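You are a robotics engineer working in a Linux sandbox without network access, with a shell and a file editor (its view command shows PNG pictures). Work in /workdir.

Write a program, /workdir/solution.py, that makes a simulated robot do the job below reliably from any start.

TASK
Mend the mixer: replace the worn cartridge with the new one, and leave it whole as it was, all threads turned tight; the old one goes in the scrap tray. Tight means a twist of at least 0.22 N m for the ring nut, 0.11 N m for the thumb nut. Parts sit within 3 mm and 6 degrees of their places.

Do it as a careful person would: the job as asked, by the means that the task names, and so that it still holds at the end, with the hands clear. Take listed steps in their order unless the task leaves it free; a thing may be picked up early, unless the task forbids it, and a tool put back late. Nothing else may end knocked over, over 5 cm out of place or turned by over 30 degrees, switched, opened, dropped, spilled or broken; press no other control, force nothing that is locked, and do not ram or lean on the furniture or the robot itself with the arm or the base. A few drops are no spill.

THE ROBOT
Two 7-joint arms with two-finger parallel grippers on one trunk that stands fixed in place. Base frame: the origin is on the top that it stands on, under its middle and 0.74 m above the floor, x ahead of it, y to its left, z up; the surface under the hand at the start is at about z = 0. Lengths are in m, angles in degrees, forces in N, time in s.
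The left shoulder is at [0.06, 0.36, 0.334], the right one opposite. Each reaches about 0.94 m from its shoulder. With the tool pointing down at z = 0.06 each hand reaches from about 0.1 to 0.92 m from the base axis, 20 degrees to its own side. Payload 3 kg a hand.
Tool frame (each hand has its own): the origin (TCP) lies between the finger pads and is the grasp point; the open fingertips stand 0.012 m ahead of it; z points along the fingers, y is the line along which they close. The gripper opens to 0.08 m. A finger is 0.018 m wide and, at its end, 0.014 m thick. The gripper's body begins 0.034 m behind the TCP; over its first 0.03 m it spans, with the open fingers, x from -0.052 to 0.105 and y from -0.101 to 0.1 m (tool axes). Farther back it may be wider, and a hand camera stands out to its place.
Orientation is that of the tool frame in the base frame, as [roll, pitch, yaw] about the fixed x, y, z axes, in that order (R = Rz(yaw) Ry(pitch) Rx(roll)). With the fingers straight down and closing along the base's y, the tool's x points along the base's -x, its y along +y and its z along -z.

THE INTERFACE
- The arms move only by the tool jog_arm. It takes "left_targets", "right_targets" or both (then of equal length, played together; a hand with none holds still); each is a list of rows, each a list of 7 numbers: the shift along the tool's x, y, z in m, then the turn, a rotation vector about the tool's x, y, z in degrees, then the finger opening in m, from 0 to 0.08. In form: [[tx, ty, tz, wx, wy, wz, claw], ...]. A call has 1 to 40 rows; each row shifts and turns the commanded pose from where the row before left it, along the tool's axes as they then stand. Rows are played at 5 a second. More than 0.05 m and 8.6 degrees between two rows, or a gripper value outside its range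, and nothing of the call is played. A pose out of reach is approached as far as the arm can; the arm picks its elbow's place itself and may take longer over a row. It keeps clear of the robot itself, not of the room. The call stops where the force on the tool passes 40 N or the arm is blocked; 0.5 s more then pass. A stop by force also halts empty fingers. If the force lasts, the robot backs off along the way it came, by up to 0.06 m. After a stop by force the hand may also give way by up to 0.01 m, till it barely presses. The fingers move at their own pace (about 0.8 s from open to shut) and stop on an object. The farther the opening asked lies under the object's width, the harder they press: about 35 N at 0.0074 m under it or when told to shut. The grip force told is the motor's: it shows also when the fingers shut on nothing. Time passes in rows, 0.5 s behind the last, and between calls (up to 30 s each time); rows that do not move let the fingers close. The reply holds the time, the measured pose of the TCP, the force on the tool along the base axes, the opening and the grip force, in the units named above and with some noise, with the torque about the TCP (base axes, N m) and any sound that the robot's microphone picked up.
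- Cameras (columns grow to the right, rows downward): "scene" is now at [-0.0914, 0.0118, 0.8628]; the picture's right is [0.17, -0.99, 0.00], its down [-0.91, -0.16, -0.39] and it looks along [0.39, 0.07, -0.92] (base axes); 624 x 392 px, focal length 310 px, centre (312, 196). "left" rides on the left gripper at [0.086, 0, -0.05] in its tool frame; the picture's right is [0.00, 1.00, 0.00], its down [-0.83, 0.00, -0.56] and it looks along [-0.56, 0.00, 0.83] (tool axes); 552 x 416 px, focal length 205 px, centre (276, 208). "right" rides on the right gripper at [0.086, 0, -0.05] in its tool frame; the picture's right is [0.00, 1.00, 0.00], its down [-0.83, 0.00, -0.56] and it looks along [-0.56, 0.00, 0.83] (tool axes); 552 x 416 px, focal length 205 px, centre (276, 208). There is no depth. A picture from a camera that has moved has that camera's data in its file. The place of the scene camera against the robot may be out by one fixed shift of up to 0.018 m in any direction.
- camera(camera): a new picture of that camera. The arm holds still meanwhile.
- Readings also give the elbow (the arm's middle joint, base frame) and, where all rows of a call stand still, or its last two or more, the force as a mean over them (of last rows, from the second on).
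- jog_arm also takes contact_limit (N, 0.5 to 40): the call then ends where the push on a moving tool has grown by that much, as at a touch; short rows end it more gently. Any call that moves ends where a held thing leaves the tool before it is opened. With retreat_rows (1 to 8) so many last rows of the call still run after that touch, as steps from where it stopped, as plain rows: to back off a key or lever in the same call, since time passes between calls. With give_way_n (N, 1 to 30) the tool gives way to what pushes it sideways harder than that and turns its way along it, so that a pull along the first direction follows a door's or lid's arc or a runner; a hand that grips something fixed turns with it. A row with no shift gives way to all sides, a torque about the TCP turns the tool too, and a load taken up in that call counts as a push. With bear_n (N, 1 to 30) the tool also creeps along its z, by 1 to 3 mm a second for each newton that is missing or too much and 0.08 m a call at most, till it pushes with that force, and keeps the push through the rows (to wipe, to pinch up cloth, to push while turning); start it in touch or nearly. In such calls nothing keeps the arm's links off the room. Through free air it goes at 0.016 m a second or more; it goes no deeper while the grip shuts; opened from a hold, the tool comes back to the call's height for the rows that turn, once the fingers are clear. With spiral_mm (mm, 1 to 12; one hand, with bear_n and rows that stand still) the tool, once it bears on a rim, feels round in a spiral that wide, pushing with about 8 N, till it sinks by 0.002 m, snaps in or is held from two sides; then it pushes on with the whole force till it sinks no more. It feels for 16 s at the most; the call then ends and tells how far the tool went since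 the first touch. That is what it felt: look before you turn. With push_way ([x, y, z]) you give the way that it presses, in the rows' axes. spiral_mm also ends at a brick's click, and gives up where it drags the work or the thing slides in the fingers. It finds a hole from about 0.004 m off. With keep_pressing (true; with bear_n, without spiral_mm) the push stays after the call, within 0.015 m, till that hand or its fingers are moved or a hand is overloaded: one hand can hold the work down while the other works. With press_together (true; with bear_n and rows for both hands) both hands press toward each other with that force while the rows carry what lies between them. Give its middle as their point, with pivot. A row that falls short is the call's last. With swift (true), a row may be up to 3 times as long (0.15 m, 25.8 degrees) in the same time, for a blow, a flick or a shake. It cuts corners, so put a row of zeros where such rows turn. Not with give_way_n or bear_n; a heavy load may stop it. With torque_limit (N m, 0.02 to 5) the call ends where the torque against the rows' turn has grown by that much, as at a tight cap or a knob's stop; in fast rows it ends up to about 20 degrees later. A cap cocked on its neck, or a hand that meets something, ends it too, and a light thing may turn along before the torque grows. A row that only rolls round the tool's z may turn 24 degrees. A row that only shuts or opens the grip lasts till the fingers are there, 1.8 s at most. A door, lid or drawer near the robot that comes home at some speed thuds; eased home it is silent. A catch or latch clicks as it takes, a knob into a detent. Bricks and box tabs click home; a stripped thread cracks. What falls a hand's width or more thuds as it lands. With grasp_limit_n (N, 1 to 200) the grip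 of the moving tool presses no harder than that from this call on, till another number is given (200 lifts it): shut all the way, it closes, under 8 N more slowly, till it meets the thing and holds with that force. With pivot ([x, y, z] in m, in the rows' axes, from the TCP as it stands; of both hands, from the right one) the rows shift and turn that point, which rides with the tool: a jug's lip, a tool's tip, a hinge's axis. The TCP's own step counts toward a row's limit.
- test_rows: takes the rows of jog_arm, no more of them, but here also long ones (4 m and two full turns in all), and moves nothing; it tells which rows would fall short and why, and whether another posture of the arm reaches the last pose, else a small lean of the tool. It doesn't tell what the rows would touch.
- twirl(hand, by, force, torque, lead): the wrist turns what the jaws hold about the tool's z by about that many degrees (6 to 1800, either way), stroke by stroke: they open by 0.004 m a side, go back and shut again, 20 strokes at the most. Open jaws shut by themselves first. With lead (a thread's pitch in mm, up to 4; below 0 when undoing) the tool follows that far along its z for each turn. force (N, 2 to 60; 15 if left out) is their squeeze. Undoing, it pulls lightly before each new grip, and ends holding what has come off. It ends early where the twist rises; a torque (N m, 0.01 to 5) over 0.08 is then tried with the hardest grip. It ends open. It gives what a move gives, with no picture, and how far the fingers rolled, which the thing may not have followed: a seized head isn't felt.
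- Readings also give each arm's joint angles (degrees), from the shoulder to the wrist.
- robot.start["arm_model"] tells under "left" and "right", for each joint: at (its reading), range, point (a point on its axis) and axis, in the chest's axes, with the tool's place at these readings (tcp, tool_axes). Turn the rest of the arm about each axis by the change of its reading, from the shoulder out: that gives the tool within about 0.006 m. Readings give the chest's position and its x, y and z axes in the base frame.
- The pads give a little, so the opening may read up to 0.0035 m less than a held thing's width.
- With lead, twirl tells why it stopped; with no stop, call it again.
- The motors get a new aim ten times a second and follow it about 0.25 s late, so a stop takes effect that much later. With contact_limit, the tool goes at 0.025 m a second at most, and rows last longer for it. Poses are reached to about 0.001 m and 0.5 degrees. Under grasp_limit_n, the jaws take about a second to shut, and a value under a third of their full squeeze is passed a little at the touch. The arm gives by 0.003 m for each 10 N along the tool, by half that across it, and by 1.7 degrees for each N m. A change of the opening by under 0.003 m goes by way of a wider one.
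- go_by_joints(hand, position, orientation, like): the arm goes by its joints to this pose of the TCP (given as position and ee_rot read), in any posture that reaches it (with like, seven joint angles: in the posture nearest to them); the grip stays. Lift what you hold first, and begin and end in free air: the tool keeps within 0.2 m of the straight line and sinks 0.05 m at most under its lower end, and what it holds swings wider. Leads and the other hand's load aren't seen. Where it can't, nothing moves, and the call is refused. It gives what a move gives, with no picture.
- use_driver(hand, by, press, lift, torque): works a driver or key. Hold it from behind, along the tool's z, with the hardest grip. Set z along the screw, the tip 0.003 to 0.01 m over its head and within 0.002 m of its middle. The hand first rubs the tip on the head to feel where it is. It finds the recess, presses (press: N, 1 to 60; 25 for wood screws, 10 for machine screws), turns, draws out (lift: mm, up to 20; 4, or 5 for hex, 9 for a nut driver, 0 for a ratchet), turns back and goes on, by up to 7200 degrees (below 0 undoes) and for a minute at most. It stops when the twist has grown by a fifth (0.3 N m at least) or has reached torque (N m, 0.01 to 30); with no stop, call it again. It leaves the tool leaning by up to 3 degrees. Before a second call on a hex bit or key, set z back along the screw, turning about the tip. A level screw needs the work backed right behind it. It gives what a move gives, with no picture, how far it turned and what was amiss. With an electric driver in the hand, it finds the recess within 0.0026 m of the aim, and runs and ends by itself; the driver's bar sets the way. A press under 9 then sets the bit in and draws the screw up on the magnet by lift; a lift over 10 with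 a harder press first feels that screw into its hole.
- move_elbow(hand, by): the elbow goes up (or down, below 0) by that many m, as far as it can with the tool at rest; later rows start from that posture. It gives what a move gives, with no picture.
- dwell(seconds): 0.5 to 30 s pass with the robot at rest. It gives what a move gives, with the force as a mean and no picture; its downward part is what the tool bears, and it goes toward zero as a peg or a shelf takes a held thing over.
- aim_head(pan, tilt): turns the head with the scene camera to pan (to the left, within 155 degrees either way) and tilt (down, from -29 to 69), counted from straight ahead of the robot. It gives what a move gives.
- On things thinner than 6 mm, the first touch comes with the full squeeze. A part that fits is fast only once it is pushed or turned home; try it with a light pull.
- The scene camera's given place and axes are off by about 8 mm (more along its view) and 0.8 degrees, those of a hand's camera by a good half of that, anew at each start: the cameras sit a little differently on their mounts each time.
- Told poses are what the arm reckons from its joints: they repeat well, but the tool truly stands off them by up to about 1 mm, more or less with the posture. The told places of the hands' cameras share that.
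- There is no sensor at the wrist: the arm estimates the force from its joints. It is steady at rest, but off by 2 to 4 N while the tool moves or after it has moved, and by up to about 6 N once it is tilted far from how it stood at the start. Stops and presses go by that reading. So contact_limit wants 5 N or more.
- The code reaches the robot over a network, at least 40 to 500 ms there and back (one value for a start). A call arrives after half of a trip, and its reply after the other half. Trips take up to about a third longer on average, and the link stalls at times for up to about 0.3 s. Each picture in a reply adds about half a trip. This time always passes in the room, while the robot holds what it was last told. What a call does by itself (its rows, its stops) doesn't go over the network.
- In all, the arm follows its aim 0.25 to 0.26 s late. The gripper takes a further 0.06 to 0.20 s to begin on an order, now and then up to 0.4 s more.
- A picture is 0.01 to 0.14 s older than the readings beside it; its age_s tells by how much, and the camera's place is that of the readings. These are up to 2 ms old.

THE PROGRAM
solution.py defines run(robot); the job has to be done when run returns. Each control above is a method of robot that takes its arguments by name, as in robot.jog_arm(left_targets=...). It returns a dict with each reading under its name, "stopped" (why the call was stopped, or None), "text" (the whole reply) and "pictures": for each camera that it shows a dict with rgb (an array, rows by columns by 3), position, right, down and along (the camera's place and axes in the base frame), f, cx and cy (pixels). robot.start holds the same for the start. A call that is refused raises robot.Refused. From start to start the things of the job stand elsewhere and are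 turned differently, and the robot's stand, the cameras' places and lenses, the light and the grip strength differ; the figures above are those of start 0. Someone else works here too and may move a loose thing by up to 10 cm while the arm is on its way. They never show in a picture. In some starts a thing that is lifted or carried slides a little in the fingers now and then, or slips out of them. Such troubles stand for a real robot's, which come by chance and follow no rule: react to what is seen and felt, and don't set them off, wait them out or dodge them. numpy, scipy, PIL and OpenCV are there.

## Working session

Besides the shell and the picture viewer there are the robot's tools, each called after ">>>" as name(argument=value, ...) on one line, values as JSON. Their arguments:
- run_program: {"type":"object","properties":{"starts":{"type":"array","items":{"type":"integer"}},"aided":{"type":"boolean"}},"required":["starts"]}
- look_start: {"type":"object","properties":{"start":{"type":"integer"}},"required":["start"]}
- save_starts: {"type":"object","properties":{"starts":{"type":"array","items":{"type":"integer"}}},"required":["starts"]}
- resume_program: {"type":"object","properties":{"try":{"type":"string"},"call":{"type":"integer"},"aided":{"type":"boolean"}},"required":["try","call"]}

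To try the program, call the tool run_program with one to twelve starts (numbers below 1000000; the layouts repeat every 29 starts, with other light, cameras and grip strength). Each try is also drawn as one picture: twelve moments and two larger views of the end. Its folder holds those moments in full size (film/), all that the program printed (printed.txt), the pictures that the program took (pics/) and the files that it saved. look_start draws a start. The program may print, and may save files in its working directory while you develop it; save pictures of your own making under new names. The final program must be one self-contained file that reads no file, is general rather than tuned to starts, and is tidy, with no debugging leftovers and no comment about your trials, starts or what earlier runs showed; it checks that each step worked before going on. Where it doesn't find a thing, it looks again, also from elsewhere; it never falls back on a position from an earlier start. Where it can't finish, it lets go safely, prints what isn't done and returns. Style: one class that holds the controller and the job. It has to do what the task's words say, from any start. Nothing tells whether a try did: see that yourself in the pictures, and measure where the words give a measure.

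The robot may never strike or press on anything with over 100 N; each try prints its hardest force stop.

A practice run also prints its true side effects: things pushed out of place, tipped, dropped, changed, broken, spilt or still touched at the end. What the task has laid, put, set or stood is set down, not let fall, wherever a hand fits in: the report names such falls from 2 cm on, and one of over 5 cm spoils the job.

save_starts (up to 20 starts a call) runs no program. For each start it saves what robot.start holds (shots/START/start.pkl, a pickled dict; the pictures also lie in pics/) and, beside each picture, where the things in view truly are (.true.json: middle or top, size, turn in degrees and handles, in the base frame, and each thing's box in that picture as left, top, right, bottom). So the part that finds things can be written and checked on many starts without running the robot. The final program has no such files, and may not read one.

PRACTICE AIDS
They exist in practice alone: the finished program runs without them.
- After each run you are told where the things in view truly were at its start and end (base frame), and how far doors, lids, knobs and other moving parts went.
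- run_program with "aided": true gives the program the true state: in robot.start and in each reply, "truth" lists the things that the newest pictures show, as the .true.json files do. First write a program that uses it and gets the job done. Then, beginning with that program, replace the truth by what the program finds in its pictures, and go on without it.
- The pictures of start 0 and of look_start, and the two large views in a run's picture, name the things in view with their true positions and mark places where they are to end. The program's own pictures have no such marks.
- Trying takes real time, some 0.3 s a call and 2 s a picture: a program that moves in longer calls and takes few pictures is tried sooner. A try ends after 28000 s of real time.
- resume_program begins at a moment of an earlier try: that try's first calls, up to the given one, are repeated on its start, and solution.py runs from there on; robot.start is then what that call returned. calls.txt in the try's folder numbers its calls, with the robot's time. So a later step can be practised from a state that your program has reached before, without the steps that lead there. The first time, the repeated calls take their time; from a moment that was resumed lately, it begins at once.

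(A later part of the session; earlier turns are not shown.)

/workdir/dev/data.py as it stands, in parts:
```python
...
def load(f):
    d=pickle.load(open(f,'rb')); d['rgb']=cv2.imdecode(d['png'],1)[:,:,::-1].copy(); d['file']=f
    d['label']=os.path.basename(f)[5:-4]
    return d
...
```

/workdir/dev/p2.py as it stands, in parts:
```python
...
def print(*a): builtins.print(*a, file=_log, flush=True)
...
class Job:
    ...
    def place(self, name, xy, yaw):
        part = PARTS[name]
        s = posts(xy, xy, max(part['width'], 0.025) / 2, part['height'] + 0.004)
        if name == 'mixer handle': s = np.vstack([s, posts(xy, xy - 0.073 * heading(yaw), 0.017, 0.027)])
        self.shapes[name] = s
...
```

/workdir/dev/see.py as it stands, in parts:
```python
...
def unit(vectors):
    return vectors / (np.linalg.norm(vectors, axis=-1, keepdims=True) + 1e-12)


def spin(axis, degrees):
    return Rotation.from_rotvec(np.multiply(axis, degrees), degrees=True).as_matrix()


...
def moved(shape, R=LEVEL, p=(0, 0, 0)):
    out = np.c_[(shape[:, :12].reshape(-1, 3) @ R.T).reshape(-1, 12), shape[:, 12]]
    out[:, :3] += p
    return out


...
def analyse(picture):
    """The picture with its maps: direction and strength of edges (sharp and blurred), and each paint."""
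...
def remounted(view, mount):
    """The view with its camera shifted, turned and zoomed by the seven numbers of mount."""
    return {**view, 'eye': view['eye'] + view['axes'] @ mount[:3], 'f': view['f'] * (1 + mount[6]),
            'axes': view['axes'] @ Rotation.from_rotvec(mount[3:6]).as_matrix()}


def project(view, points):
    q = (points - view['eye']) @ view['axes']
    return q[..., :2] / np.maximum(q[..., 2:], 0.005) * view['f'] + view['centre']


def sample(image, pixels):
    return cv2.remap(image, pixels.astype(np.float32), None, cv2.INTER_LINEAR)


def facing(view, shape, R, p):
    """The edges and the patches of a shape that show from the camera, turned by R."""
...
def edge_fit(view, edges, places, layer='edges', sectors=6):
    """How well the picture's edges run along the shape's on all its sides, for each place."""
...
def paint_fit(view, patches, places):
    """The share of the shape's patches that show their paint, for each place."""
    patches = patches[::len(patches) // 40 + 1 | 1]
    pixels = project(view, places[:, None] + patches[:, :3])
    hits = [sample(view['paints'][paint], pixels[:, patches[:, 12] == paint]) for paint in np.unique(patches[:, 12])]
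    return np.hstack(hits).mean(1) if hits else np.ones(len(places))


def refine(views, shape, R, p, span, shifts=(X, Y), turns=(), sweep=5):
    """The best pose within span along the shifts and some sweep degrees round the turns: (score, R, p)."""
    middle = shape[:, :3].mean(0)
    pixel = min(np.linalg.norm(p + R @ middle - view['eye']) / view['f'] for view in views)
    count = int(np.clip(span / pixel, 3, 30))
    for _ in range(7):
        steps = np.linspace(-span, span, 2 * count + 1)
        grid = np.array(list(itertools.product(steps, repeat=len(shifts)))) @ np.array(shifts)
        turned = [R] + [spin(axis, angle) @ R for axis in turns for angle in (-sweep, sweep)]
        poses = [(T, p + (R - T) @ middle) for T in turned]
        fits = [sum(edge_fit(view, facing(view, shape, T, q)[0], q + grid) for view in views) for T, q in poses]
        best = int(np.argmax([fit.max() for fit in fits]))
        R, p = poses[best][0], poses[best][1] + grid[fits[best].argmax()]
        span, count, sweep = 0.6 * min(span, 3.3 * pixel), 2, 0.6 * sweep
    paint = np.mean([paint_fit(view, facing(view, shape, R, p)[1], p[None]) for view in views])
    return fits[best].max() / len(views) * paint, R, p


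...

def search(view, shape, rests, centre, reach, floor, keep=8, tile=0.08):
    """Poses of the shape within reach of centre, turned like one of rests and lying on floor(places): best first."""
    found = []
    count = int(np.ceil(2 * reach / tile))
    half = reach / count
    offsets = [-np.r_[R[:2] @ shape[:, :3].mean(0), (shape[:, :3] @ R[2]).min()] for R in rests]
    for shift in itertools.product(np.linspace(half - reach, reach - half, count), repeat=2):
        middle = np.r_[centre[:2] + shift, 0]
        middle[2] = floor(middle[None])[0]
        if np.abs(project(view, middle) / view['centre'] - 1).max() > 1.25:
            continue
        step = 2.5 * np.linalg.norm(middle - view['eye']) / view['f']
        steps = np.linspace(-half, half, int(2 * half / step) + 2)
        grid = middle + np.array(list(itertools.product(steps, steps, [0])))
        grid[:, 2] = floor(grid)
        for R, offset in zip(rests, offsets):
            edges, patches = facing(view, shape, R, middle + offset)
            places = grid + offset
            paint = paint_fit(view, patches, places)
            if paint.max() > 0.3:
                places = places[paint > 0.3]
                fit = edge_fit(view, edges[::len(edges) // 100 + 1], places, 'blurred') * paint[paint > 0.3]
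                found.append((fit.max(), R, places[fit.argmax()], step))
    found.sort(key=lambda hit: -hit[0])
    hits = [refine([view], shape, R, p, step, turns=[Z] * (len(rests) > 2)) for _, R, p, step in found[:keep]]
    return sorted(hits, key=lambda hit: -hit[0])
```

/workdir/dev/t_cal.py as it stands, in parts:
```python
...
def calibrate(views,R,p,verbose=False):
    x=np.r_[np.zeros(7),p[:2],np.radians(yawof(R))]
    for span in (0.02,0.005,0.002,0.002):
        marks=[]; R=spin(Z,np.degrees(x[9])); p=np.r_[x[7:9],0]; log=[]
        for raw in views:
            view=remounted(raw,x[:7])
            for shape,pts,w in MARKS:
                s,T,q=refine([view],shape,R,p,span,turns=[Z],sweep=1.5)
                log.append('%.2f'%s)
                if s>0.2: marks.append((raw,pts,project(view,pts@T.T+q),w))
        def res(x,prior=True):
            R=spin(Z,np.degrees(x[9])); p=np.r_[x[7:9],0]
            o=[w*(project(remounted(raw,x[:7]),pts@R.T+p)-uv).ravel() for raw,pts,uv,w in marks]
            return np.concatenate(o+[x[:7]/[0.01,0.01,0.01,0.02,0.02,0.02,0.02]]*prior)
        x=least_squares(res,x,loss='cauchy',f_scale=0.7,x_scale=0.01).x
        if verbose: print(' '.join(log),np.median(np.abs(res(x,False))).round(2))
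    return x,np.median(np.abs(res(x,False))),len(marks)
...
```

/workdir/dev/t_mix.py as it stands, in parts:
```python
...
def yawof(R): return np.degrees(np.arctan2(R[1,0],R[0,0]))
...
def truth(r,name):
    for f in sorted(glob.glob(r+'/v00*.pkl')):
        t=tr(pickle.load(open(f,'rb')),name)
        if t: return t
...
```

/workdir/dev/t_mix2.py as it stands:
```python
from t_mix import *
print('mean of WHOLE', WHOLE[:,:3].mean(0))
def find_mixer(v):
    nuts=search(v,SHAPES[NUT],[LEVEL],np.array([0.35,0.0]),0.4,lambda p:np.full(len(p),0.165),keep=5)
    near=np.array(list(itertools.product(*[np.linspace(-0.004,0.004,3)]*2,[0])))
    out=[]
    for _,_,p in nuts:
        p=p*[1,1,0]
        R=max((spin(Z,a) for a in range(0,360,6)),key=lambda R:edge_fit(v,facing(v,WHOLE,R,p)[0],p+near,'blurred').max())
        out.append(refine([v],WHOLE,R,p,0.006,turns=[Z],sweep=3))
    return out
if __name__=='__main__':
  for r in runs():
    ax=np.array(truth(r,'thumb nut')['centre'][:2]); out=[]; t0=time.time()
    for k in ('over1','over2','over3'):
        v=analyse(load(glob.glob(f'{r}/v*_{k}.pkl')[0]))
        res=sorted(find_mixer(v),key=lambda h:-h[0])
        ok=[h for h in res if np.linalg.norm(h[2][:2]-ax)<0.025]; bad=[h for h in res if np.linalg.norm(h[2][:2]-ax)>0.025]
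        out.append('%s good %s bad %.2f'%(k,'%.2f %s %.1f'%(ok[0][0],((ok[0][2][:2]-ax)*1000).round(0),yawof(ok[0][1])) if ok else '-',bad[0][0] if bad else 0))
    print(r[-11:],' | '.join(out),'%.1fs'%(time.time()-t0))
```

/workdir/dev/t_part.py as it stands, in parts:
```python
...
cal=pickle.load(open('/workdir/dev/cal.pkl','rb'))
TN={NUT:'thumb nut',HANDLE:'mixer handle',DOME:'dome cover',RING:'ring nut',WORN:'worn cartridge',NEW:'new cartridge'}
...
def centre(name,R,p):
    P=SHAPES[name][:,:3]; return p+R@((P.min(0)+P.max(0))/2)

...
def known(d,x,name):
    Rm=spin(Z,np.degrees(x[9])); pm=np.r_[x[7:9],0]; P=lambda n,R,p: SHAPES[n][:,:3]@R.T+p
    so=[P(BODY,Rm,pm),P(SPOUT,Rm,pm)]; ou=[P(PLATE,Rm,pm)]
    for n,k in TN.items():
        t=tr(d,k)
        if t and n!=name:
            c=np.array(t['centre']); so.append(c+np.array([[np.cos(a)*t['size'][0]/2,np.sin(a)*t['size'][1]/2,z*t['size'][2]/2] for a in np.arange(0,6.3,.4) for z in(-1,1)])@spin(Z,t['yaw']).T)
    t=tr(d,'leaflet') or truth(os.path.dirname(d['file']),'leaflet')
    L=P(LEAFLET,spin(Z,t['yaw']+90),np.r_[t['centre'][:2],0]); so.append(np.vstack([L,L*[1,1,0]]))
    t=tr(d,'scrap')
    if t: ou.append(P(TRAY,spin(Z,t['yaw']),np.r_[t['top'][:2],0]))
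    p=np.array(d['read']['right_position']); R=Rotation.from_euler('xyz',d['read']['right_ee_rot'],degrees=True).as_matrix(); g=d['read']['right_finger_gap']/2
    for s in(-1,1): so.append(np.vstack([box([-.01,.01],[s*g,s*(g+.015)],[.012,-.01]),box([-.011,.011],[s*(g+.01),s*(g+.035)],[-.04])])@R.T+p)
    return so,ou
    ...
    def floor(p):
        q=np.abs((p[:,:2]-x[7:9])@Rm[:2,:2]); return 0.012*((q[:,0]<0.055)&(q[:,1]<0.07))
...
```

View /workdir/pics/m1.png

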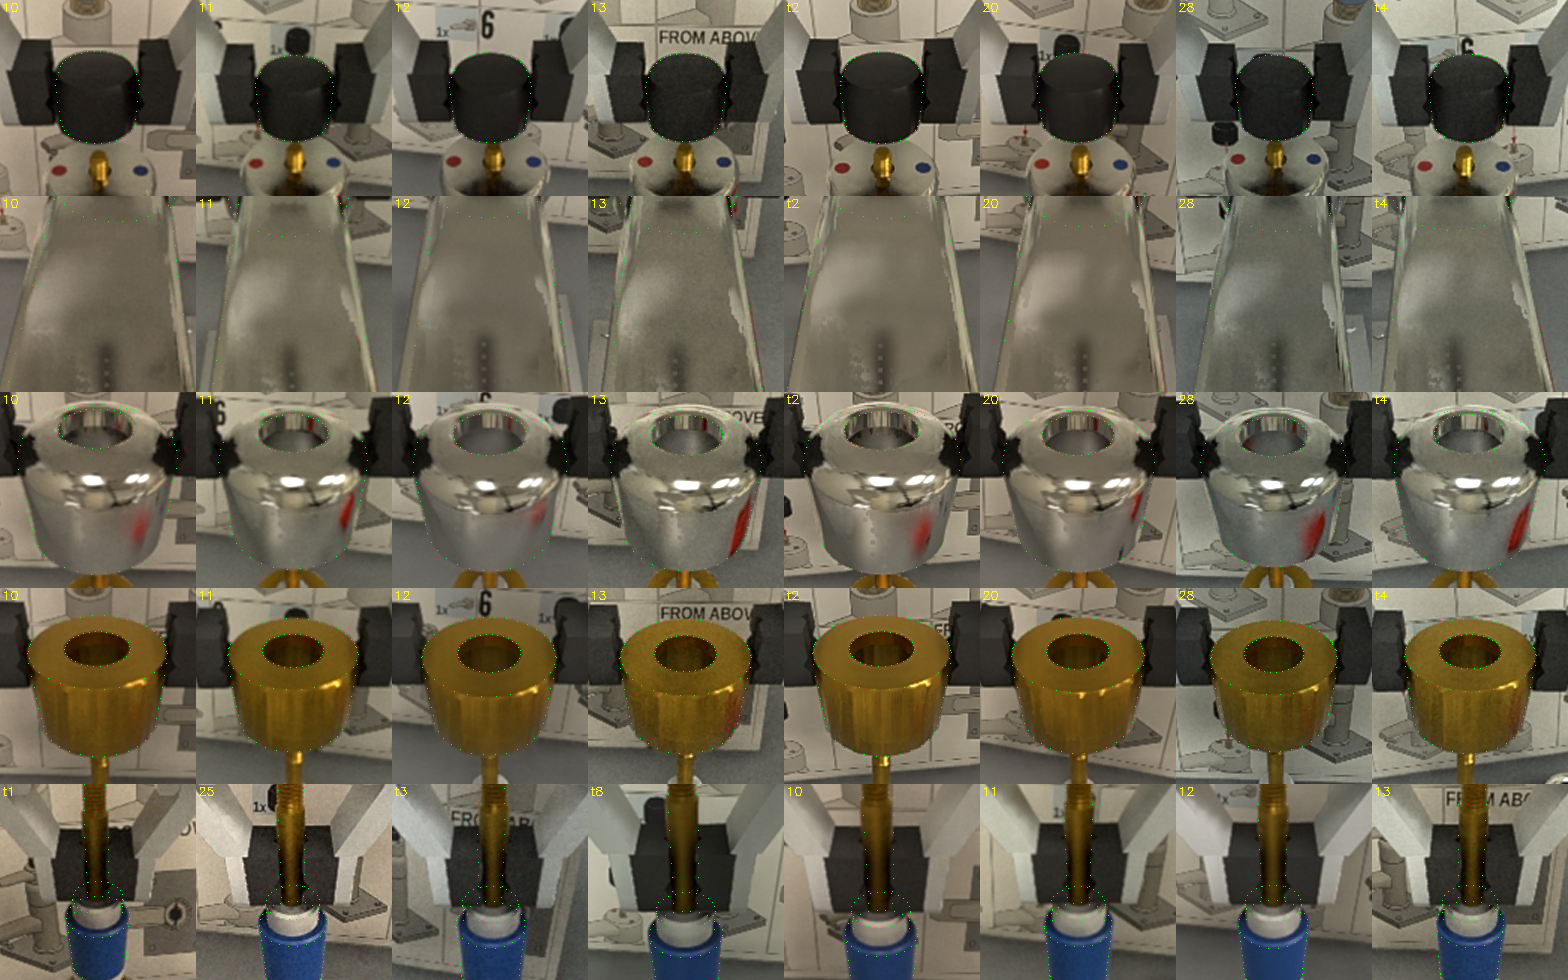

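```bash
cd /workdir/dev; cat > t_hand2.py <<'E'
from t_part import *
GRIP={NUT:0.0145,HANDLE:0.0145,DOME:0.0355,RING:0.028,WORN:0.056,NEW:0.056}
HH={NUT:0.0087,HANDLE:0.013,DOME:0.018,RING:0.0122,WORN:0.0395,NEW:0.0395}
def pose(d): return np.array(d['read']['right_position']),Rotation.from_euler('xyz',d['read']['right_ee_rot'],degrees=True).as_matrix()
def fit(r,kind,name,free=True):
    fs=glob.glob(f"{r}/v*_{kind}_{TN[name].replace(' ','')}.pkl")
    if not fs: return None
    d=load(fs[0]); x=cal[r]; v=remounted(analyse(d),x[:7]); p,R=pose(d); t=tr(d,TN[name])
    if t is None: return None
    Rz=spin(Z,np.degrees(np.arctan2(-R[1,0],-R[0,0]))); ax=Rz[:,0]
    tc=np.array(t['centre'])+(spin(Z,t['yaw']+90)@[0.033,0,0] if name==HANDLE else 0)
    q0=p-GRIP[name]*Z
    ray=unit(q0+HH[name]*Z-v['eye']); perp=np.cross(ray,Rz[:,1])
    s,T,q=refine([v],SHAPES[name],Rz,q0,0.005,(ax,Z,Rz[:,1])[:int(sys.argv[1])],[Z] if name==HANDLE else [],5)
    e=(q+HH[name]*Z-tc)*1000
    return np.array([e@ray,e@perp,(q-q0)@ray*1000,(q-q0)@perp*1000])
A={}
for r in [r for r in cal if '028' not in r]:
    A[r]={(k,n):fit(r,k,n) for n in (NUT,HANDLE,DOME,RING,NEW,WORN) for k in ('grip','off','grip2','up','over')}
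    print(r[-8:],' | '.join(' '.join('%4.1f'%A[r][k,n][2] if A[r][k,n] is not None else '   -' for k in ('grip','off','grip2','up','over')) for n in (NUT,HANDLE,DOME,RING,NEW,WORN)))
for n in (NUT,HANDLE,DOME,RING,NEW):
    for k in ('grip','off','grip2','up'):
        D=np.array([a['over',n]-a[k,n] for a in A.values() if a['over',n] is not None and a[k,n] is not None])
        if len(D): print(n,k,'mean',D.mean(0).round(2),'std',D.std(0).round(2),'mad',(1.48*np.median(np.abs(D-np.median(D,0)),0)).round(2))
E
python t_hand2.py 3
```

```text
2_start1  1.1 -1.1    -    -    - |  1.3  3.0    -    -    - |  1.7 -1.1    -    -    - |  4.6  2.8    -    -    - |    -    -  0.2 -0.5  1.4 |  4.3 -0.3    -    -    -
_start25  2.7  3.0    -    -    - |  1.6  1.7    -    -    - |  3.6  2.6    -    -    - |  5.1  3.1    -    -    - |    -    -  0.9  1.4  1.8 |  1.7  1.8    -    -    -
2_start3 -0.9  1.1    -    -    - | -1.2 -0.1    -    -    - | -0.9 -2.9    -    -    - |  3.2  1.5    -    -    - |    -    -  0.1  0.4  0.9 |  0.7  0.3    -    -    -
2_start8 -1.3  0.7    -    -    - |  1.2  0.3    -    -    - |  0.8 -0.6    -    -    - |  2.0  0.3    -    -    - |    -    -  0.8  0.6 -0.6 |  1.0 -0.8    -    -    -
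_start10  0.3  0.9  0.9  1.5  1.3 |  0.9  2.5 -1.7 -1.7 -0.0 |  1.2  0.3 -0.3 -0.1 -0.5 |  3.2  0.9  0.6  1.1  0.6 |    -    -  0.8  0.8  0.2 |  0.6  0.0    -    -    -
_start11 -0.2  2.4  4.3  2.9  3.3 | -0.7 -0.4  0.2  0.5 -0.0 |  1.4 -0.1  0.3  0.3  0.6 |  3.1  2.2  1.3  1.4  1.5 |    -    -  1.4  1.8  1.1 |  3.1  1.4    -    -    -
_start12 -0.1  1.9  1.7  1.5  2.0 | -0.6  2.4  1.2 -0.8  3.3 |  0.5 -0.1 -0.3 -0.1  0.2 |  4.0  2.9  0.0  0.8  0.7 |    -    -  0.2  0.0 -0.5 |  1.9 -0.7    -    -    -
_start13 -0.5  0.5  0.9  0.6  0.7 |  0.9 -1.7  1.4  1.3  4.2 |  0.3 -0.4 -0.9 -0.4 -0.5 |  2.3  1.8  0.5  0.8  1.2 |    -    -  2.1  0.7  0.0 | -0.7  0.1    -    -    -
3_start2 -1.0  1.6  0.4  0.7  0.7 | -1.0 -0.8 -1.3 -1.3 -1.7 |  0.5 -0.5 -1.1 -0.4 -0.5 |  2.1  1.8 -0.7 -0.5 -0.4 |    -    -  1.2  1.1  0.2 | -1.0 -0.3    -    -    -
_start20 -0.7  0.9 -7.0  1.7  0.7 | -0.7 -0.6  1.2 -0.7  1.9 |  1.2 -0.5 -0.8 -0.8 -0.4 |  2.7  3.7  0.3  0.7  0.9 |    -    - -1.7 -0.3 -1.1 |  0.1 -1.8    -    -    -
_start28 -0.6  2.6 -0.3 -0.4 -0.2 | -1.8  0.0 -1.5 -1.0 -0.8 | -2.9 -1.2 -0.8 -0.5 -0.8 |  1.8  1.5 -1.3 -0.7 -0.8 |    -    - -1.7 -1.4 -1.7 | -1.9 -2.6    -    -    -
3_start4 -0.3  2.9  2.5  3.4  3.2 |  0.0  0.0  1.1  1.2  0.9 |  2.4  1.0  0.3  1.1  1.2 |  4.1  2.7  2.0  2.5  2.1 |    -    -  3.1  3.5  1.5 |  0.2  2.2    -    -    -
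3_start5  0.9  3.4    -    -    - | -1.0 -0.2    -    -    - |  1.8  1.7    -    -    - |  3.1    -    -    -    - |    -    -    -    -    - |    -    -    -    -    -
3_start6 -0.3  1.6  0.2  0.5  1.5 |  0.9 -1.2 -0.9  1.8  1.6 |  0.2  0.1 -0.0 -0.1  0.0 |  3.3  1.8 -0.9 -1.0 -0.7 |    -    -  0.9  1.2  0.1 |  0.1  0.2    -    -    -
3_start7  2.2  3.0  1.3  2.4  2.4 |  0.7 -0.8  0.0  2.7  1.3 |  0.6  1.0  1.3  1.7  1.3 |  3.5  2.7  1.1  1.6  1.8 |    -    -  0.1 -0.0 -0.2 |  0.9  0.9    -    -    -
3_start9 -0.7  1.1  0.9  0.7 -0.1 | -0.4 -0.5 -0.1  0.1  0.5 |  0.1  0.1 -0.2 -0.1 -0.1 |  2.9  0.8  0.4 -0.2  0.1 |    -    - -0.5 -0.9 -0.5 |  0.7 -0.7    -    -    -
_start14  0.1  1.2 -0.0  0.8  0.7 |  3.0  2.7  2.1  2.0  1.0 |  1.0  0.9  1.8  2.2  2.0 |  4.0  2.4  0.7  1.4  1.1 |    -    -  3.8  0.6  0.5 |  0.8  0.9    -    -    -
_start15 -1.3  1.7  1.8  1.1  1.0 | -0.6 -0.8 -1.9 -0.4 -0.4 |  0.1 -0.5 -0.6 -0.8 -0.3 |  1.7  1.0  0.9  1.4  1.3 |    -    -  1.0 -0.2  0.7 | -1.1  0.0    -    -    -
_start16 -0.6  1.9  0.5  0.2  0.9 |  0.2 -1.9  1.3  2.9  1.5 | -0.0  0.3  0.1  0.8  0.2 |  2.6  1.9 -0.3  0.2  0.3 |    -    -  5.3  0.2 -0.4 |  2.6 -1.6    -    -    -
_start17 -1.3  1.7  0.3  0.9  0.3 |  1.4  0.9  1.5  2.8  1.6 | -0.1 -0.4 -0.2  0.5 -0.4 |  3.7  2.2  0.9  1.2  1.6 |    -    - -1.0 -0.7 -0.9 | -1.9 -1.4    -    -    -
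_start18 -0.3  1.7  1.0  2.0  2.7 | -3.0  1.3 -0.4  0.9 -0.4 |  0.7 -2.9  0.4 -0.0 -0.9 |  3.9  1.8  0.8  1.2  1.3 |    -    -  2.1 -0.3 -1.1 |  2.6 -1.1    -    -    -
_start19  0.3  3.1  1.4  0.8  2.3 |  1.1 -1.0  1.9 -0.3 -0.8 | -0.1 -0.2  0.3 -0.3  0.3 |  2.7  0.9  1.4  1.3  0.8 |    -    - -0.8 -0.6 -0.7 |  0.4 -0.6    -    -    -
_start21  0.3  2.9  2.0  1.8  2.7 | -0.4  2.4  0.6  1.4 -0.1 |  5.4 -0.7  0.9  1.0 -0.5 |  4.6  4.2  2.3  3.4  2.1 |    -    -  1.3  0.9  2.0 |  2.1 -0.3    -    -    -
_start22  0.5  2.2  1.9  1.8  0.6 |  1.1 -0.6  1.6 -0.5  0.6 | -0.0  0.2  0.1  0.3  0.8 |  3.5  2.4  1.1  1.4  1.3 |    -    -  0.0  0.4  0.5 | -0.7 -0.7    -    -    -
_start23  1.4  2.2    -    -    - |  1.7  1.6    -    -    - |  0.7  0.4    -    -    - |    -    -    -    -    - |    -    -    -    -    - |    -    -    -    -    -
_start24  0.5 -3.0  1.0  1.0  1.6 |  0.0 -0.2  0.6  1.0  2.1 |  1.4 -0.2 -0.3  0.2 -0.2 |  2.8  0.9  1.0  1.2  0.9 |    -    - -0.4 -0.7 -0.1 | -1.4 -1.3    -    -    -
_start26 -0.5  0.5  4.5  1.5  1.2 | -0.4  3.4 -0.5 -0.4 -0.3 |  1.9  0.9 -0.1 -0.1  2.6 |  3.5  1.2  0.5  0.8  0.7 |    -    - -0.5 -0.1 -0.3 |  2.6 -0.4    -    -    -
_start27 -1.7  0.0 -1.2 -1.6 -0.7 |  1.9  1.9 -2.7 -3.7  0.9 | -0.0 -1.2 -1.7 -2.1 -1.7 |  1.4  0.1  0.1  0.2  0.1 |    -    - -3.5 -1.3 -2.4 | -2.0 -1.9    -    -    -
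thumb nut grip mean [ 1.6   0.44  1.58 -0.24] std [0.68 0.36 0.93 0.43] mad [0.52 0.34 0.87 0.44]
thumb nut off mean [-0.21 -0.06 -0.2  -0.36] std [1.   0.68 1.35 0.76] mad [0.75 0.63 0.92 0.68]
thumb nut grip2 mean [0.32 0.48 0.45 0.07] std [1.88 0.43 1.89 0.38] mad [0.73 0.32 0.69 0.24]
thumb nut up mean [ 0.28  0.12  0.14 -0.06] std [0.68 0.29 0.67 0.29] mad [0.74 0.31 0.61 0.2 ]
handle grip mean [ 0.76  0.07  0.65 -0.26] std [1.54 0.47 1.5  0.55] mad [1.35 0.56 1.27 0.56]
handle off mean [ 0.21  0.06  0.45 -0.21] std [2.17 0.52 2.18 0.6 ] mad [2.23 0.67 2.25 0.65]
handle grip2 mean [ 0.64 -0.05  0.61  0.06] std [1.38 0.5  1.41 0.39] mad [1.42 0.63 1.42 0.41]
handle up mean [0.45 0.1  0.42 0.05] std [1.91 0.53 1.72 0.43] mad [1.18 0.57 1.64 0.46]
dome cover grip mean [-0.83 -0.24 -0.61 -0.56] std [1.42 0.4  1.53 1.17] mad [0.9  0.51 1.43 0.65]
dome cover off mean [-0.02  0.04  0.28 -0.4 ] std [0.45 0.51 0.63 1.14] mad [0.44 0.66 0.33 0.51]
dome cover grip2 mean [ 0.11 -0.07  0.18 -0.18] std [0.64 0.46 0.74 0.96] mad [0.58 0.47 0.34 0.49]
dome cover up mean [-0.03  0.09  0.   -0.22] std [0.49 0.45 0.78 0.83] mad [0.26 0.5  0.53 0.34]
ring nut grip mean [ 0.3   0.59 -2.22  4.25] std [0.41 0.42 0.76 0.7 ] mad [0.48 0.44 0.67 0.81]
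ring nut off mean [ 0.03 -0.02 -1.04  1.54] std [0.75 0.54 0.89 1.  ] mad [0.74 0.32 0.9  1.3 ]
ring nut grip2 mean [ 0.34 -0.24  0.26  0.02] std [0.51 0.48 0.36 0.3 ] mad [0.37 0.51 0.39 0.17]
ring nut up mean [-0.11  0.1  -0.07 -0.09] std [0.49 0.49 0.38 0.24] mad [0.46 0.51 0.37 0.23]
new cartridge grip2 mean [-0.89  0.3  -0.56 -0.01] std [1.72 0.62 1.53 0.48] mad [1.41 0.73 1.07 0.35]
new cartridge up mean [-0.01  0.03 -0.23  0.  ] std [0.97 0.63 0.83 0.46] mad [0.95 0.73 0.78 0.35]
```

```bash
cd /workdir/dev; cat > t_seat.py <<'E'
from t_part import *
SEAT={NUT:0.165,HANDLE:0.143,DOME:0.105,RING:0.1075,WORN:0.094,NEW:0.094}
def get(r,kind,name):
    fs=glob.glob(f"{r}/v*_{kind}_{TN[name].replace(' ','')}.pkl")
    if not fs: return None,None
    d=load(fs[-1]); return d,remounted(analyse(d),cal[r][:7])
def st(a): a=np.array(a); return 'n %d mean %s std %s min %s max %s'%(len(a),a.mean(0).round(2),a.std(0).round(2),a.min(0).round(2),a.max(0).round(2))
R_=[r for r in cal if '028' not in r]
for name in (NUT,HANDLE,DOME,RING,NEW):
  for kind in ('near','far'):
    rec=[]
    for r in R_:
        d,v=get(r,kind,name)
        if d is None or tr(d,TN[name]) is None: continue
        t=tr(d,TN[name]); Rt=spin(Z,t['yaw']+90) if name==HANDLE else LEVEL
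        tc=np.array(t['centre'])+(Rt@[0.033,0,0] if name==HANDLE else 0); tc[2]=0
        s,T,q=refine([v],SHAPES[name],Rt,tc+[0.001,-0.001,0],0.004,(X,Y),[Z]*(name==HANDLE))
        fw=unit(v['axes'][:,2]*[1,1,0]); e=(q-tc-np.r_[cal[r][7:9]-truth(r,'thumb nut')['centre'][:2],0])*1000
        rec.append([s,e@fw,e@np.cross(Z,fw)])
    print(kind,name,st(rec))
nxt={NUT:HANDLE,HANDLE:DOME,DOME:RING,RING:WORN}
for name,kind,pic in [(n,'done',n) for n in (NUT,HANDLE,DOME,RING,NEW)]+[(n,'on',n) for n in (NUT,HANDLE,DOME,RING,WORN)]+[(n,'on',m) for n,m in nxt.items()]:
    rec=[]
    for r in R_:
        d,v=get(r,kind,pic)
        if d is None: continue
        x=cal[r]; p=np.r_[x[7:9],SEAT[name]]; R=spin(Z,np.degrees(x[9]))
        s,T,q=refine([v],SHAPES[name],R,p,0.008,(Z,),[Z]*(name==HANDLE))
        rec.append([s,(q-p)[2]*1000,yawof(T@R.T)])
    print(kind,pic,'look for',name,st(rec))
E
python t_seat.py
```

```text
near thumb nut n 22 mean [ 0.76  0.23 -0.07] std [0.04 0.52 0.37] min [ 0.69 -0.49 -0.73] max [0.83 1.37 0.66]
far thumb nut n 22 mean [ 0.8   0.05 -0.03] std [0.02 0.55 0.33] min [ 0.76 -0.88 -0.68] max [0.83 1.12 0.42]
near handle n 22 mean [0.53 0.21 0.24] std [0.03 0.55 0.48] min [ 0.45 -1.11 -0.34] max [0.58 1.19 1.68]
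far handle n 22 mean [ 0.5  -0.12  0.11] std [0.06 0.68 0.59] min [ 0.39 -1.67 -0.79] max [0.58 1.26 1.83]
near dome cover n 22 mean [ 0.59 -0.04  0.11] std [0.04 0.44 0.42] min [ 0.52 -0.91 -0.81] max [0.66 0.59 0.87]
far dome cover n 22 mean [ 0.45 -0.17 -0.15] std [0.03 0.56 0.49] min [ 0.39 -1.29 -1.05] max [0.51 0.77 0.96]
near ring nut n 22 mean [0.55 0.38 0.05] std [0.05 0.5  0.52] min [ 0.46 -0.47 -0.79] max [0.64 1.62 1.46]
far ring nut n 22 mean [ 0.45  0.04 -0.11] std [0.03 0.48 0.48] min [ 0.38 -0.66 -0.9 ] max [0.5  1.06 1.23]
near new cartridge n 26 mean [ 0.44 -0.08 -0.15] std [0.03 0.45 0.35] min [ 0.37 -1.13 -0.85] max [0.5  0.41 0.62]
far new cartridge n 26 mean [ 0.32 -0.36 -0.34] std [0.03 0.62 0.35] min [ 0.26 -2.   -1.07] max [0.38 0.66 0.47]
done thumb nut look for thumb nut n 22 mean [0.63 0.09 0.  ] std [0.06 0.32 0.  ] min [ 0.48 -0.31 -0.  ] max [0.71 1.06 0.  ]
done handle look for handle n 22 mean [ 0.4  -0.05 -0.12] std [0.03 0.31 0.42] min [ 0.33 -0.78 -1.08] max [0.46 0.48 0.65]
done dome cover look for dome cover n 22 mean [0.3  0.48 0.  ] std [0.02 1.25 0.  ] min [ 0.25 -1.71 -0.  ] max [0.35 2.25 0.  ]
done ring nut look for ring nut n 22 mean [ 0.36 -0.83  0.  ] std [0.03 0.41 0.  ] min [ 0.3  -1.71 -0.  ] max [0.42 0.   0.  ]
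done new cartridge look for new cartridge n 26 mean [ 0.25 -0.39  0.  ] std [0.02 0.71 0.  ] min [ 0.2 -2.1 -0. ] max [0.29 1.1  0.  ]
on thumb nut look for thumb nut n 28 mean [0.6  0.12 0.  ] std [0.04 0.25 0.  ] min [ 0.51 -0.39 -0.  ] max [0.66 0.53 0.  ]
on handle look for handle n 28 mean [ 0.4  -0.07 -0.18] std [0.03 0.34 0.47] min [ 0.35 -0.69 -0.85] max [0.47 0.69 0.92]
on dome cover look for dome cover n 28 mean [0.38 0.07 0.  ] std [0.03 0.57 0.  ] min [ 0.32 -1.11 -0.  ] max [0.43 1.25 0.  ]
on ring nut look for ring nut n 27 mean [ 0.36 -0.63  0.  ] std [0.03 0.57 0.  ] min [ 0.29 -2.16 -0.  ] max [0.41 0.9  0.  ]
on worn cartridge look for worn cartridge n 26 mean [ 0.27 -0.2   0.  ] std [0.02 0.46 0.  ] min [ 0.22 -1.06 -0.  ] max [0.31 0.74 0.  ]
on handle look for thumb nut n 28 mean [ 0.   -7.26  0.  ] std [0.   1.68 0.  ] min [  0.   -10.76  -0.  ] max [ 0.01 -3.03  0.  ]
on dome cover look for handle n 28 mean [ 0.11 -4.56  0.86] std [0.01 3.54 3.4 ] min [ 0.09 -8.86 -5.65] max [0.13 2.66 7.02]
on ring nut look for dome cover n 27 mean [ 0.11 -7.44  0.  ] std [0.01 0.53 0.  ] min [ 0.09 -8.83 -0.  ] max [ 0.13 -6.01  0.  ]
on worn cartridge look for ring nut n 26 mean [0.04 1.52 0.  ] std [0.01 3.53 0.  ] min [  0.03 -10.51  -0.  ] max [0.07 4.18 0.  ]
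```

```bash
cd /workdir/dev; python - <<'E'
s=open('see.py').read()
old=s[s.index("def search"):]
new='''def sweep(view, shape, R, places):
    """The best of the places for the shape turned by R: (rough score, R, p)."""
    edges, patches = facing(view, shape, R, places[len(places) // 2])
    paint = paint_fit(view, patches, places)
    likely = paint > 0.3
    if not likely.any():
        return 0, R, places[0]
    fit = edge_fit(view, edges[::len(edges) // 100 + 1], places[likely], 'blurred') * paint[likely]
    return fit.max(), R, places[likely][fit.argmax()]


def ranked(hits):
    return sorted(hits, key=lambda hit: -hit[0])


def search(view, shape, rests, centre, reach, floor, keep=8, tile=0.08):
    """Poses of the shape within reach of centre, turned like one of rests and lying on floor(places): best first."""
    found = []
    count = int(np.ceil(2 * reach / tile))
    half = reach / count
    offsets = [-np.r_[R[:2] @ shape[:, :3].mean(0), (shape[:, :3] @ R[2]).min()] for R in rests]
    for shift in itertools.product(np.linspace(half - reach, reach - half, count), repeat=2):
        middle = np.r_[centre[:2] + shift, 0]
        middle[2] = np.nan_to_num(floor(middle[None])[0])
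        step = 2.5 * np.linalg.norm(middle - view['eye']) / view['f']
        steps = np.linspace(-half, half, int(2 * half / step) + 2)
        grid = middle + np.array(list(itertools.product(steps, steps, [0])))
        grid[:, 2] = floor(grid)
        grid = grid[np.isfinite(grid[:, 2])]
        if len(grid) and shows(view, middle, 1.25):
            found += [(*sweep(view, shape, R, grid + offset), step) for R, offset in zip(rests, offsets)]
    return ranked(refine([view], shape, R, p, step, turns=[Z] * (len(rests) > 2))
                  for score, R, p, step in ranked(found)[:keep] if score > 0)
'''
s=s.replace(old,new)
s=s.replace('''def sample(image''','''def shows(view, point, share=0.9):
    """Whether the point lies within that share of the picture."""
    return np.abs(project(view, point) / view['centre'] - 1).max() < share


def sample(image''')
s=s.replace("turns=(), sweep=5):","turns=(), swing=5):").replace("some sweep degrees","some swing degrees").replace("(-sweep, sweep)","(-swing, swing)").replace("span, count, sweep = 0.6 * min(span, 3.3 * pixel), 2, 0.6 * sweep","span, count, swing = 0.6 * min(span, 3.3 * pixel), 2, 0.6 * swing")
open('see.py','w').write(s)
E
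sed -i 's/sweep=1.5/swing=1.5/' t_cal.py; sed -i 's/sweep=3/swing=3/' t_mix2.py
grep -n "off its thread\|rose to\|torque grew\|left the tool" -rh ../runs/024_start1[48]/log.txt ../runs/023_start5/log.txt | cut -c1-260 | head -12; head -30 ../runs/024_start14/calls.txt | cut -c1-200; ls ../runs/024_start14 | head -8; ls ../runs/024_start14/pics | head -5
```

```text
5:[twirl -210.0 2] t=122.1 p=[0.3217, 0.1295, 0.1872] e=[0. 0. 0.] F=[0.9, 2.4, 1.5] gap=0.0243 gf=27.2 TRUE rel=[ 0.3  0.5 -5.2] tilt=1 yaw=21.0 [5.4, 23.3, 58.0, 124.3, -28.6, 46.5, -208.7]  it has come off its thread and is still held
28:[twirl -350.0 3] t=300.4 p=[0.3217, 0.1294, 0.147] e=[0. 0. 0.] F=[-1.9, 1.3, 1.3] gap=0.0399 gf=27.8 TRUE rel=[  0.3   0.6 -18. ] tilt=0 yaw=20.0 [-2.0, 39.6, 66.1, 122.9, -49.4, 50.6, -195.7]  it has come off its thread and is still held
58:[twirl 113.0 3] t=485.6 p=[0.3221, 0.1297, 0.1405] e=[0. 0. 0.] F=[-0.3, 0.6, 1.3] gap=0.0589 gf=0.1 TRUE rel=[ -0.1   0.3 -21.5] tilt=0 yaw=92.0 [-66.7, -29.1, 128.2, 123.9, 33.9, 43.1, -3.4]  the twist at the wrist rose to the torque asked for
59:[STOP] t=487.6 p=[0.322, 0.1297, 0.1405] e=[0. 0. 0.] F=[1.0, 0.3, 0.7] gap=0.0388 gf=35.9 TRUE rel=[  0.    0.3 -21.5] tilt=0 yaw=91.0 [-66.5, -29.2, 128.0, 123.9, 34.1, 43.2, -3.1]  row 2: the torque grew by the amount asked
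60:stopped in row 2 (right hand): the torque grew by the amount asked; the commanded pose is now the measured one
80:[twirl 113.0 3] t=650.8 p=[0.3221, 0.1299, 0.1808] e=[0. 0. 0.] F=[-1.5, 1.7, 0.4] gap=0.038 gf=0.0 TRUE rel=[-0.1  0.1 -6.8] tilt=0 yaw=91.0 [-58.5, -26.8, 118.8, 124.3, 33.0, 46.5, -2.5]  the twist at the wrist rose to the torque asked for
81:[STOP] t=652.7 p=[0.3222, 0.1299, 0.1808] e=[0. 0. 0.] F=[0.8, 1.3, 0.3] gap=0.0239 gf=35.6 TRUE rel=[-0.2  0.1 -6.8] tilt=0 yaw=91.0 [-58.4, -26.8, 118.7, 124.3, 33.1, 46.6, -2.4]  row 2: the torque grew by the amount asked
82:stopped in row 2 (right hand): the torque grew by the amount asked; the commanded pose is now the measured one
5:[twirl -360.0 3] t=130.0 p=[0.3724, 0.1799, 0.1878] e=[0. 0. 0.] F=[-1.3, 0.5, 0.8] gap=0.0243 gf=26.0 TRUE rel=[ 0.6  0.1 -5.8] tilt=1 yaw=11.0 [12.6, 34.8, 52.8, 108.4, -34.5, 54.1, -198.9]  it has come off its thread and is still held
28:[twirl -340.0 3] t=322.4 p=[0.3721, 0.1801, 0.1459] e=[0. 0. 0.] F=[-1.1, -1.4, 1.0] gap=0.0399 gf=26.3 TRUE rel=[ -0.1  -0.1 -16.9] tilt=0 yaw=10.0 [9.4, 43.8, 56.7, 108.1, -45.8, 54.1, -192.3]  it has come off its thread and is still held
79:[twirl 111.0 3] t=721.1 p=[0.3715, 0.1799, 0.1792] e=[0. 0. 0.] F=[-0.6, -0.8, 0.5] gap=0.039 gf=0.2 TRUE rel=[ 0.5  0.1 -5.2] tilt=0 yaw=90.0 [61.9, 23.4, -2.0, 110.1, 1.4, 46.8, 15.2]  the twist at the wrist rose to the torque asked for
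80:[STOP] t=723.6 p=[0.3715, 0.18, 0.1792] e=[0. 0. 0.] F=[-1.6, 0.2, 1.0] gap=0.0238 gf=41.2 TRUE rel=[ 0.5  0.  -5.2] tilt=0 yaw=90.0 [61.9, 23.4, -2.1, 110.1, 1.4, 46.8, 15.9]  row 3: the torque grew by the amount asked
1 1.6 s go_by_joints
2 4.0 s jog_arm
3 4.0 s camera
4 6.0 s jog_arm
5 6.1 s camera
6 9.1 s jog_arm
7 12.0 s jog_arm
8 12.1 s camera
9 14.4 s jog_arm
10 14.5 s camera
11 16.1 s jog_arm
12 16.1 s camera
13 19.3 s jog_arm
14 19.4 s camera
15 23.3 s jog_arm
16 23.4 s camera
17 24.9 s jog_arm
18 24.9 s camera
19 27.3 s jog_arm
20 27.3 s camera
21 28.1 s jog_arm
22 28.9 s jog_arm
23 30.0 s jog_arm
24 31.1 s jog_arm
25 31.2 s camera
26 105.0 s twirl
27 122.1 s twirl
28 123.3 s jog_arm
29 124.9 s jog_arm
30 125.6 s jog_arm
calls.txt
film
film.png
log.txt
pics
printed.txt
solution.py
v001_over1.pkl
000_left.json
000_left.png
000_right.json
000_right.png
000_scene.jsongrep: ../runs/023_start5/log.txt: No such file or directory
```

```bash
cd /workdir/dev; cat > job1.py <<'E'


# For each part: the height of its foot when seated, its width, and how far above its foot it is held.
SEAT = {NUT: 0.165, HANDLE: 0.143, DOME: 0.105, RING: 0.1075, WORN: 0.094, NEW: 0.094}
WIDTH = {NUT: 0.0245, HANDLE: 0.0425, DOME: 0.047, RING: 0.04, WORN: 0.008, NEW: 0.008}
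HOLD = {NUT: 0.0145, HANDLE: 0.0145, DOME: 0.0355, RING: 0.028, WORN: 0.056, NEW: 0.056}
# For each thread: its pitch in mm, the squeeze, and the twist that it is turned to. Each takes three turns.
THREADS = {NUT: (1.0, 20, 0.18), RING: (1.5, 25, 0.35)}
# The score from which a thing counts as found.
SURE = {NUT: 0.45, HANDLE: 0.36, DOME: 0.38, RING: 0.3, WORN: 0.28, NEW: 0.24, TRAY: 0.5, LEAFLET: 0.3}
STEM_TOP, SOCKET_TOP = 0.173, 0.117
LOWEST = 0.1402  # with the TCP any lower, the palm meets the cartridge's stem
SHOULDER = np.array([0.06, -0.36, 0.0])
CAMERA = np.array([0.086, 0, -0.05])
TILTS = (0, -15, 15, -30, 30, 50)  # those with which the hand can still reach the table
MARGINS = np.array([0, 0.003, 0.007, 0.014, 0.025])
CELL, CORNER, CELLS = 0.0025, np.array([-0.2, -0.8]), (480, 640)
HEAD = np.vstack([moved(SHAPES[name], p=SEAT[name] * Z) for name in (HANDLE, NUT)])
MIXER = np.vstack([HEAD, SHAPES[PLATE], SHAPES[SPOUT]])


def box(xs, ys, zs, pitch=0.01):
    """Points on the faces of a box."""
    points = np.array(list(itertools.product(*(np.linspace(a, b, int(abs(b - a) / pitch) + 2) for a, b in (xs, ys, zs)))))
    return points[((points == points.min(0)) | (points == points.max(0))).any(1)]


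PALM = np.vstack([box((-0.032, 0.032), (-0.101, 0.101), (-0.034, -0.1)),
                  box((-0.053, 0.06), (-0.045, 0.045), (-0.045, -0.1)),
                  box((0.06, 0.105), (-0.045, 0.045), (-0.055, -0.1)),
                  box((-0.05, 0.05), (-0.05, 0.05), (-0.1, -0.26), 0.02)])
FINGER = np.vstack([box((-0.009, 0.009), (0, 0.014), (0.012, -0.01), 0.005),
                    box((-0.011, 0.011), (0.005, 0.032), (-0.01, -0.034))])
WRIST = box((-0.06, 0.06), (-0.06, 0.06), (-0.07, -0.06), 0.02)


# A pose of the hand is (x, y, z, yaw, tilt). At yaw 0 its camera is on the side of -x; tilt raises the camera.
def frame(pose):
    return spin(Z, pose[3]) @ np.diag([-1, 1, -1]) @ spin(Y, pose[4])


def raised(pose, by):
    return np.add(pose, [0, 0, by, 0, 0])


def fingers(opening):
    return [(FINGER + opening / 2 * Y) * [1, side, 1] for side in (-1, 1)]


def wrapped(degrees):
    return (degrees + 180) % 360 - 180


def heading(vector):
    return np.degrees(np.arctan2(vector[1], vector[0]))


def lean(R):
    return np.degrees(np.arccos(np.clip(R[2, 2], -1, 1)))


def apart(a, b):
    return np.hypot(a[0] - b[0], a[1] - b[1])


def windings(place, yaws):
    """Those yaws, give or take a full turn, that the wrist can take at this place."""
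    return [yaw + turn for yaw in yaws for turn in (-360, 0, 360) if -95 < yaw + turn - heading(place - SHOULDER) < 185]


def strain(pose):
    """How far the wrist is outside the ring round the shoulder in which the arm moves freely."""
    return max(abs(apart(pose[:3] - 0.21 * frame(pose)[:, 2], SHOULDER) - 0.54) - 0.18, 0)


def cells(points):
    return tuple(np.clip((points[:, :2] - CORNER) / CELL, 0, np.subtract(CELLS, 1)).astype(int).T)


def points(name, R, p):
    return SHAPES[name][:, :3] @ R.T + p


def middle(name, R, p):
    return points(name, R, p).mean(0)


def rests(name):
    """The ways in which a thing can lie on the table."""
    if name in (TRAY, LEAFLET):
        return [spin(Z, yaw) for yaw in (range(0, 180, 8) if name == TRAY else range(-60, 61, 4))]
    if name == HANDLE:
        return [spin(Z, yaw) @ spin(X, roll) for roll in (0, 180, 90, -90) for yaw in range(0, 360, 10)]
    lying = [spin(Z, yaw) @ spin(Y, 90) for yaw in range(0, 360, 15)]
    return [LEVEL] + lying + [spin(X, 180)] * (name not in (WORN, NEW))


class Mender:
    """Replaces the mixer's cartridge with the right arm. A step that fails raises RuntimeError and is tried again."""

    def __init__(self, robot):
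        self.robot, self.now = robot, robot.start
        self.claw = 0.08
        self.mount = np.zeros(7)  # correction to the told place of the hand's camera
        self.axis, self.yaw = None, 0.0  # where the mixer stands
        self.things = {}  # name: (R, p) of all that is not in the hand
        self.unsure = set()  # things whose pose is only a guess
        self.held, self.grip, self.gap = None, None, 0.0  # the part in the hand, its (R, p) in the tool's frame
        self.fixed = np.zeros(CELLS, np.float32)
        self.relief = None

    # The arm

    def call(self, control, **arguments):
        """Works a control and returns why it stopped, or ''."""
        try:
            self.now = getattr(self.robot, control)(**arguments)
        except self.robot.Refused as refusal:
            raise RuntimeError(f'{control} was refused: {refusal}')
        stop = self.now['stopped'] or ''
        if self.held and ('left the tool' in stop or self.now['right_finger_gap'] < self.gap / 2):
            name = self.forget()
            self.unsure.add(name)
            self.call('dwell', seconds=2)
            raise RuntimeError(f'the {name} slipped out of the fingers')
        return stop

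    def tool(self):
        R = Rotation.from_euler('xyz', self.now['right_ee_rot'], degrees=True).as_matrix()
        return R, np.array(self.now['right_position'])

    def pose(self):
        R, p = self.tool()
        rough = heading(p - SHOULDER) - self.now['right_joint angles'][6]
        return np.r_[p, rough + wrapped(heading(R[:, 1]) - 90 - rough), np.degrees(np.arctan2(R[2, 0], -R[2, 2]))]

    def rows(self, way, step=0.03, swing=8):
        (R, p), rows = self.tool(), []
        for pose in way:
            shift, turn = pose[:3] - p, Rotation.from_matrix(R.T @ frame(pose)).as_rotvec(degrees=True)
            count = int(max(np.linalg.norm(shift) / step, np.linalg.norm(turn) / swing)) + 1
            rows += [np.r_[spin(turn, -i / count) @ R.T @ shift, turn] / count for i in range(count)]
            R, p = frame(pose), pose[:3]
        return rows

    def targets(self, rows):
        return [[*map(float, row), self.claw] for row in rows]

    def play(self, rows, **limits):
        for first in range(0, len(rows), 40):
            stop = self.call('jog_arm', right_targets=self.targets(rows[first:first + 40]), **limits)
            if stop:
                return stop
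        return ''

    def jaws(self, opening):
        self.claw = float(opening)
        self.play([np.zeros(6)])

    def rise(self, to, step=0.03, **limits):
        """Moves straight up or down to that height and returns why it stopped, or ''."""
        R, p = self.tool()
        count = int(abs(to - p[2]) / step) + 1
        return self.play([np.r_[R[2] * (to - p[2]) / count, 0, 0, 0]] * count, **limits)

    def follow(self, way):
        """Goes through free air along these poses and trims the hand onto the last."""
        still = [np.zeros(6)] * 2
        stop = self.play(self.rows(way) + still)
        for _ in range(2):
            error = np.sum(self.rows(way[-1:]), 0)
            if stop or np.abs(error[:3]).max() < 0.0005 and np.abs(error[3:]).max() < 0.4:
                break
            stop = self.play([0.8 * row for row in self.rows(way[-1:])] + still[1:])
        if stop or np.linalg.norm(self.tool()[1] - way[-1][:3]) > 0.004:
            raise RuntimeError(f'the hand did not arrive: {stop or "it fell short"}')

    def reaches(self, way):
        way = way[::-(len(way) // 38 + 1)][::-1]
        try:
            reply = self.robot.test_rows(right_targets=self.targets(self.rows(way, 4, 180)))
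        except self.robot.Refused:
            return False
        return 'every row is in reach' in reply['text']

    # The room

    def chart(self, things):
        """Maps the heights of the things, widened by each of the margins."""
        heights = np.zeros(CELLS, np.float32)
        for name, (R, p) in things.items():
            np.maximum.at(heights, cells(points(name, R, p)), points(name, R, p)[:, 2])
        heights = cv2.morphologyEx(heights, cv2.MORPH_CLOSE, np.ones((9, 9)))
        self.relief = []
        for margin in MARGINS:
            disc = cv2.getStructuringElement(cv2.MORPH_ELLIPSE, (2 * round(margin / CELL) + 1,) * 2)
            self.relief.append(np.maximum(cv2.dilate(heights + np.minimum(heights / 5, float(margin)), disc), self.fixed))
        self.relief = np.array(self.relief)

    def others(self, name):
        return {other: pose for other, pose in self.things.items() if other != name}

    def wall_off(self, xs, ys, height):
        (i, j), (k, m) = cells(np.c_[xs, ys])
        self.fixed[i:j + 1, k:m + 1] = np.maximum(self.fixed[i:j + 1, k:m + 1], height)

    def floor(self, places):
        """The height of the table, plate or tray under the places; NaN where nothing can lie."""
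        heights = self.relief[0][cells(places)]
        return np.where((self.fixed[cells(places)] > 0) | (places[:, 0] < 0), np.nan, heights * (heights < 0.015))

    def outline(self, opening):
        """Points on the hand and its load, in the tool's frame."""
        return np.vstack([PALM, *fingers(opening)] + ([points(self.held, *self.grip)[::3]] if self.held else []))

    def sunk(self, pose, outline):
        """How far the hand in this pose would have to rise to clear the chart, for each of the margins."""
        R, p = frame(pose), pose[:3]
        inward = unit(R[:, :2] @ R[:, :2].T @ unit((SHOULDER - p) * [1, 1, 0]))
        cloud = np.vstack([outline @ R.T, WRIST + 0.088 * inward - 0.21 * R[:, 2]]) + p
        return (self.relief[(slice(None), *cells(cloud))] - cloud[:, 2]).max(1)

    def clearance(self, pose, outline):
        return MARGINS[self.sunk(pose, outline) <= 0].max(initial=0)

    def route(self, stops, cruise):
        """Poses that lead through the stops, rising over what is in the way; None if that is too high."""
        line = [self.pose()]
        for stop in stops:
            change = stop - line[-1]
            count = int(max(np.hypot(*change[:2]) / 0.028, np.hypot(*change[3:]) / 7.8)) + 1
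            line += list(np.linspace(line[-1], stop, count + 1)[1:])
        outline = self.outline(max(self.claw, self.now['right_finger_gap']))
        need = np.array([max(pose[2] + self.sunk(pose, outline)[-1] + 0.014, cruise) for pose in line])
        need = np.maximum(need[:-1], need[1:])
        climb, descent = np.maximum.accumulate(np.r_[line[0][2], need]), np.maximum.accumulate(np.r_[line[-1][2], need[::-1]])
        way = [line[0]]
        for a, b, level in zip(line, line[1:], np.minimum(climb[1:], descent[:0:-1])):
            way += [raised(a, level - a[2])] * int(abs(level - way[-1][2]) > 1e-4) + [raised(b, level - b[2])]
        return way[1:] + [line[-1]] if need.max() < 0.45 else None

    def travel(self, goals, short=0.0):
        """Goes to that much above the first of the goals that is in reach, and returns its number."""
        self.chart(self.things)
        for number, goal in enumerate(goals[:40]):
            above = raised(goal, short)
            detour = [np.r_[self.axis[:2], 0, yaw, 0] for yaw in (self.pose()[3], goal[3])]
            for stops, cruise in (([above], 0.12), ([above], 0.05), (detour + [above], 0.05)):
                way = self.route(stops, cruise)
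                if way and self.reaches(way + [goal]):
                    self.follow(way)
                    return number
        raise RuntimeError('the hand finds no way there')
E
```

```text
(no output)
```

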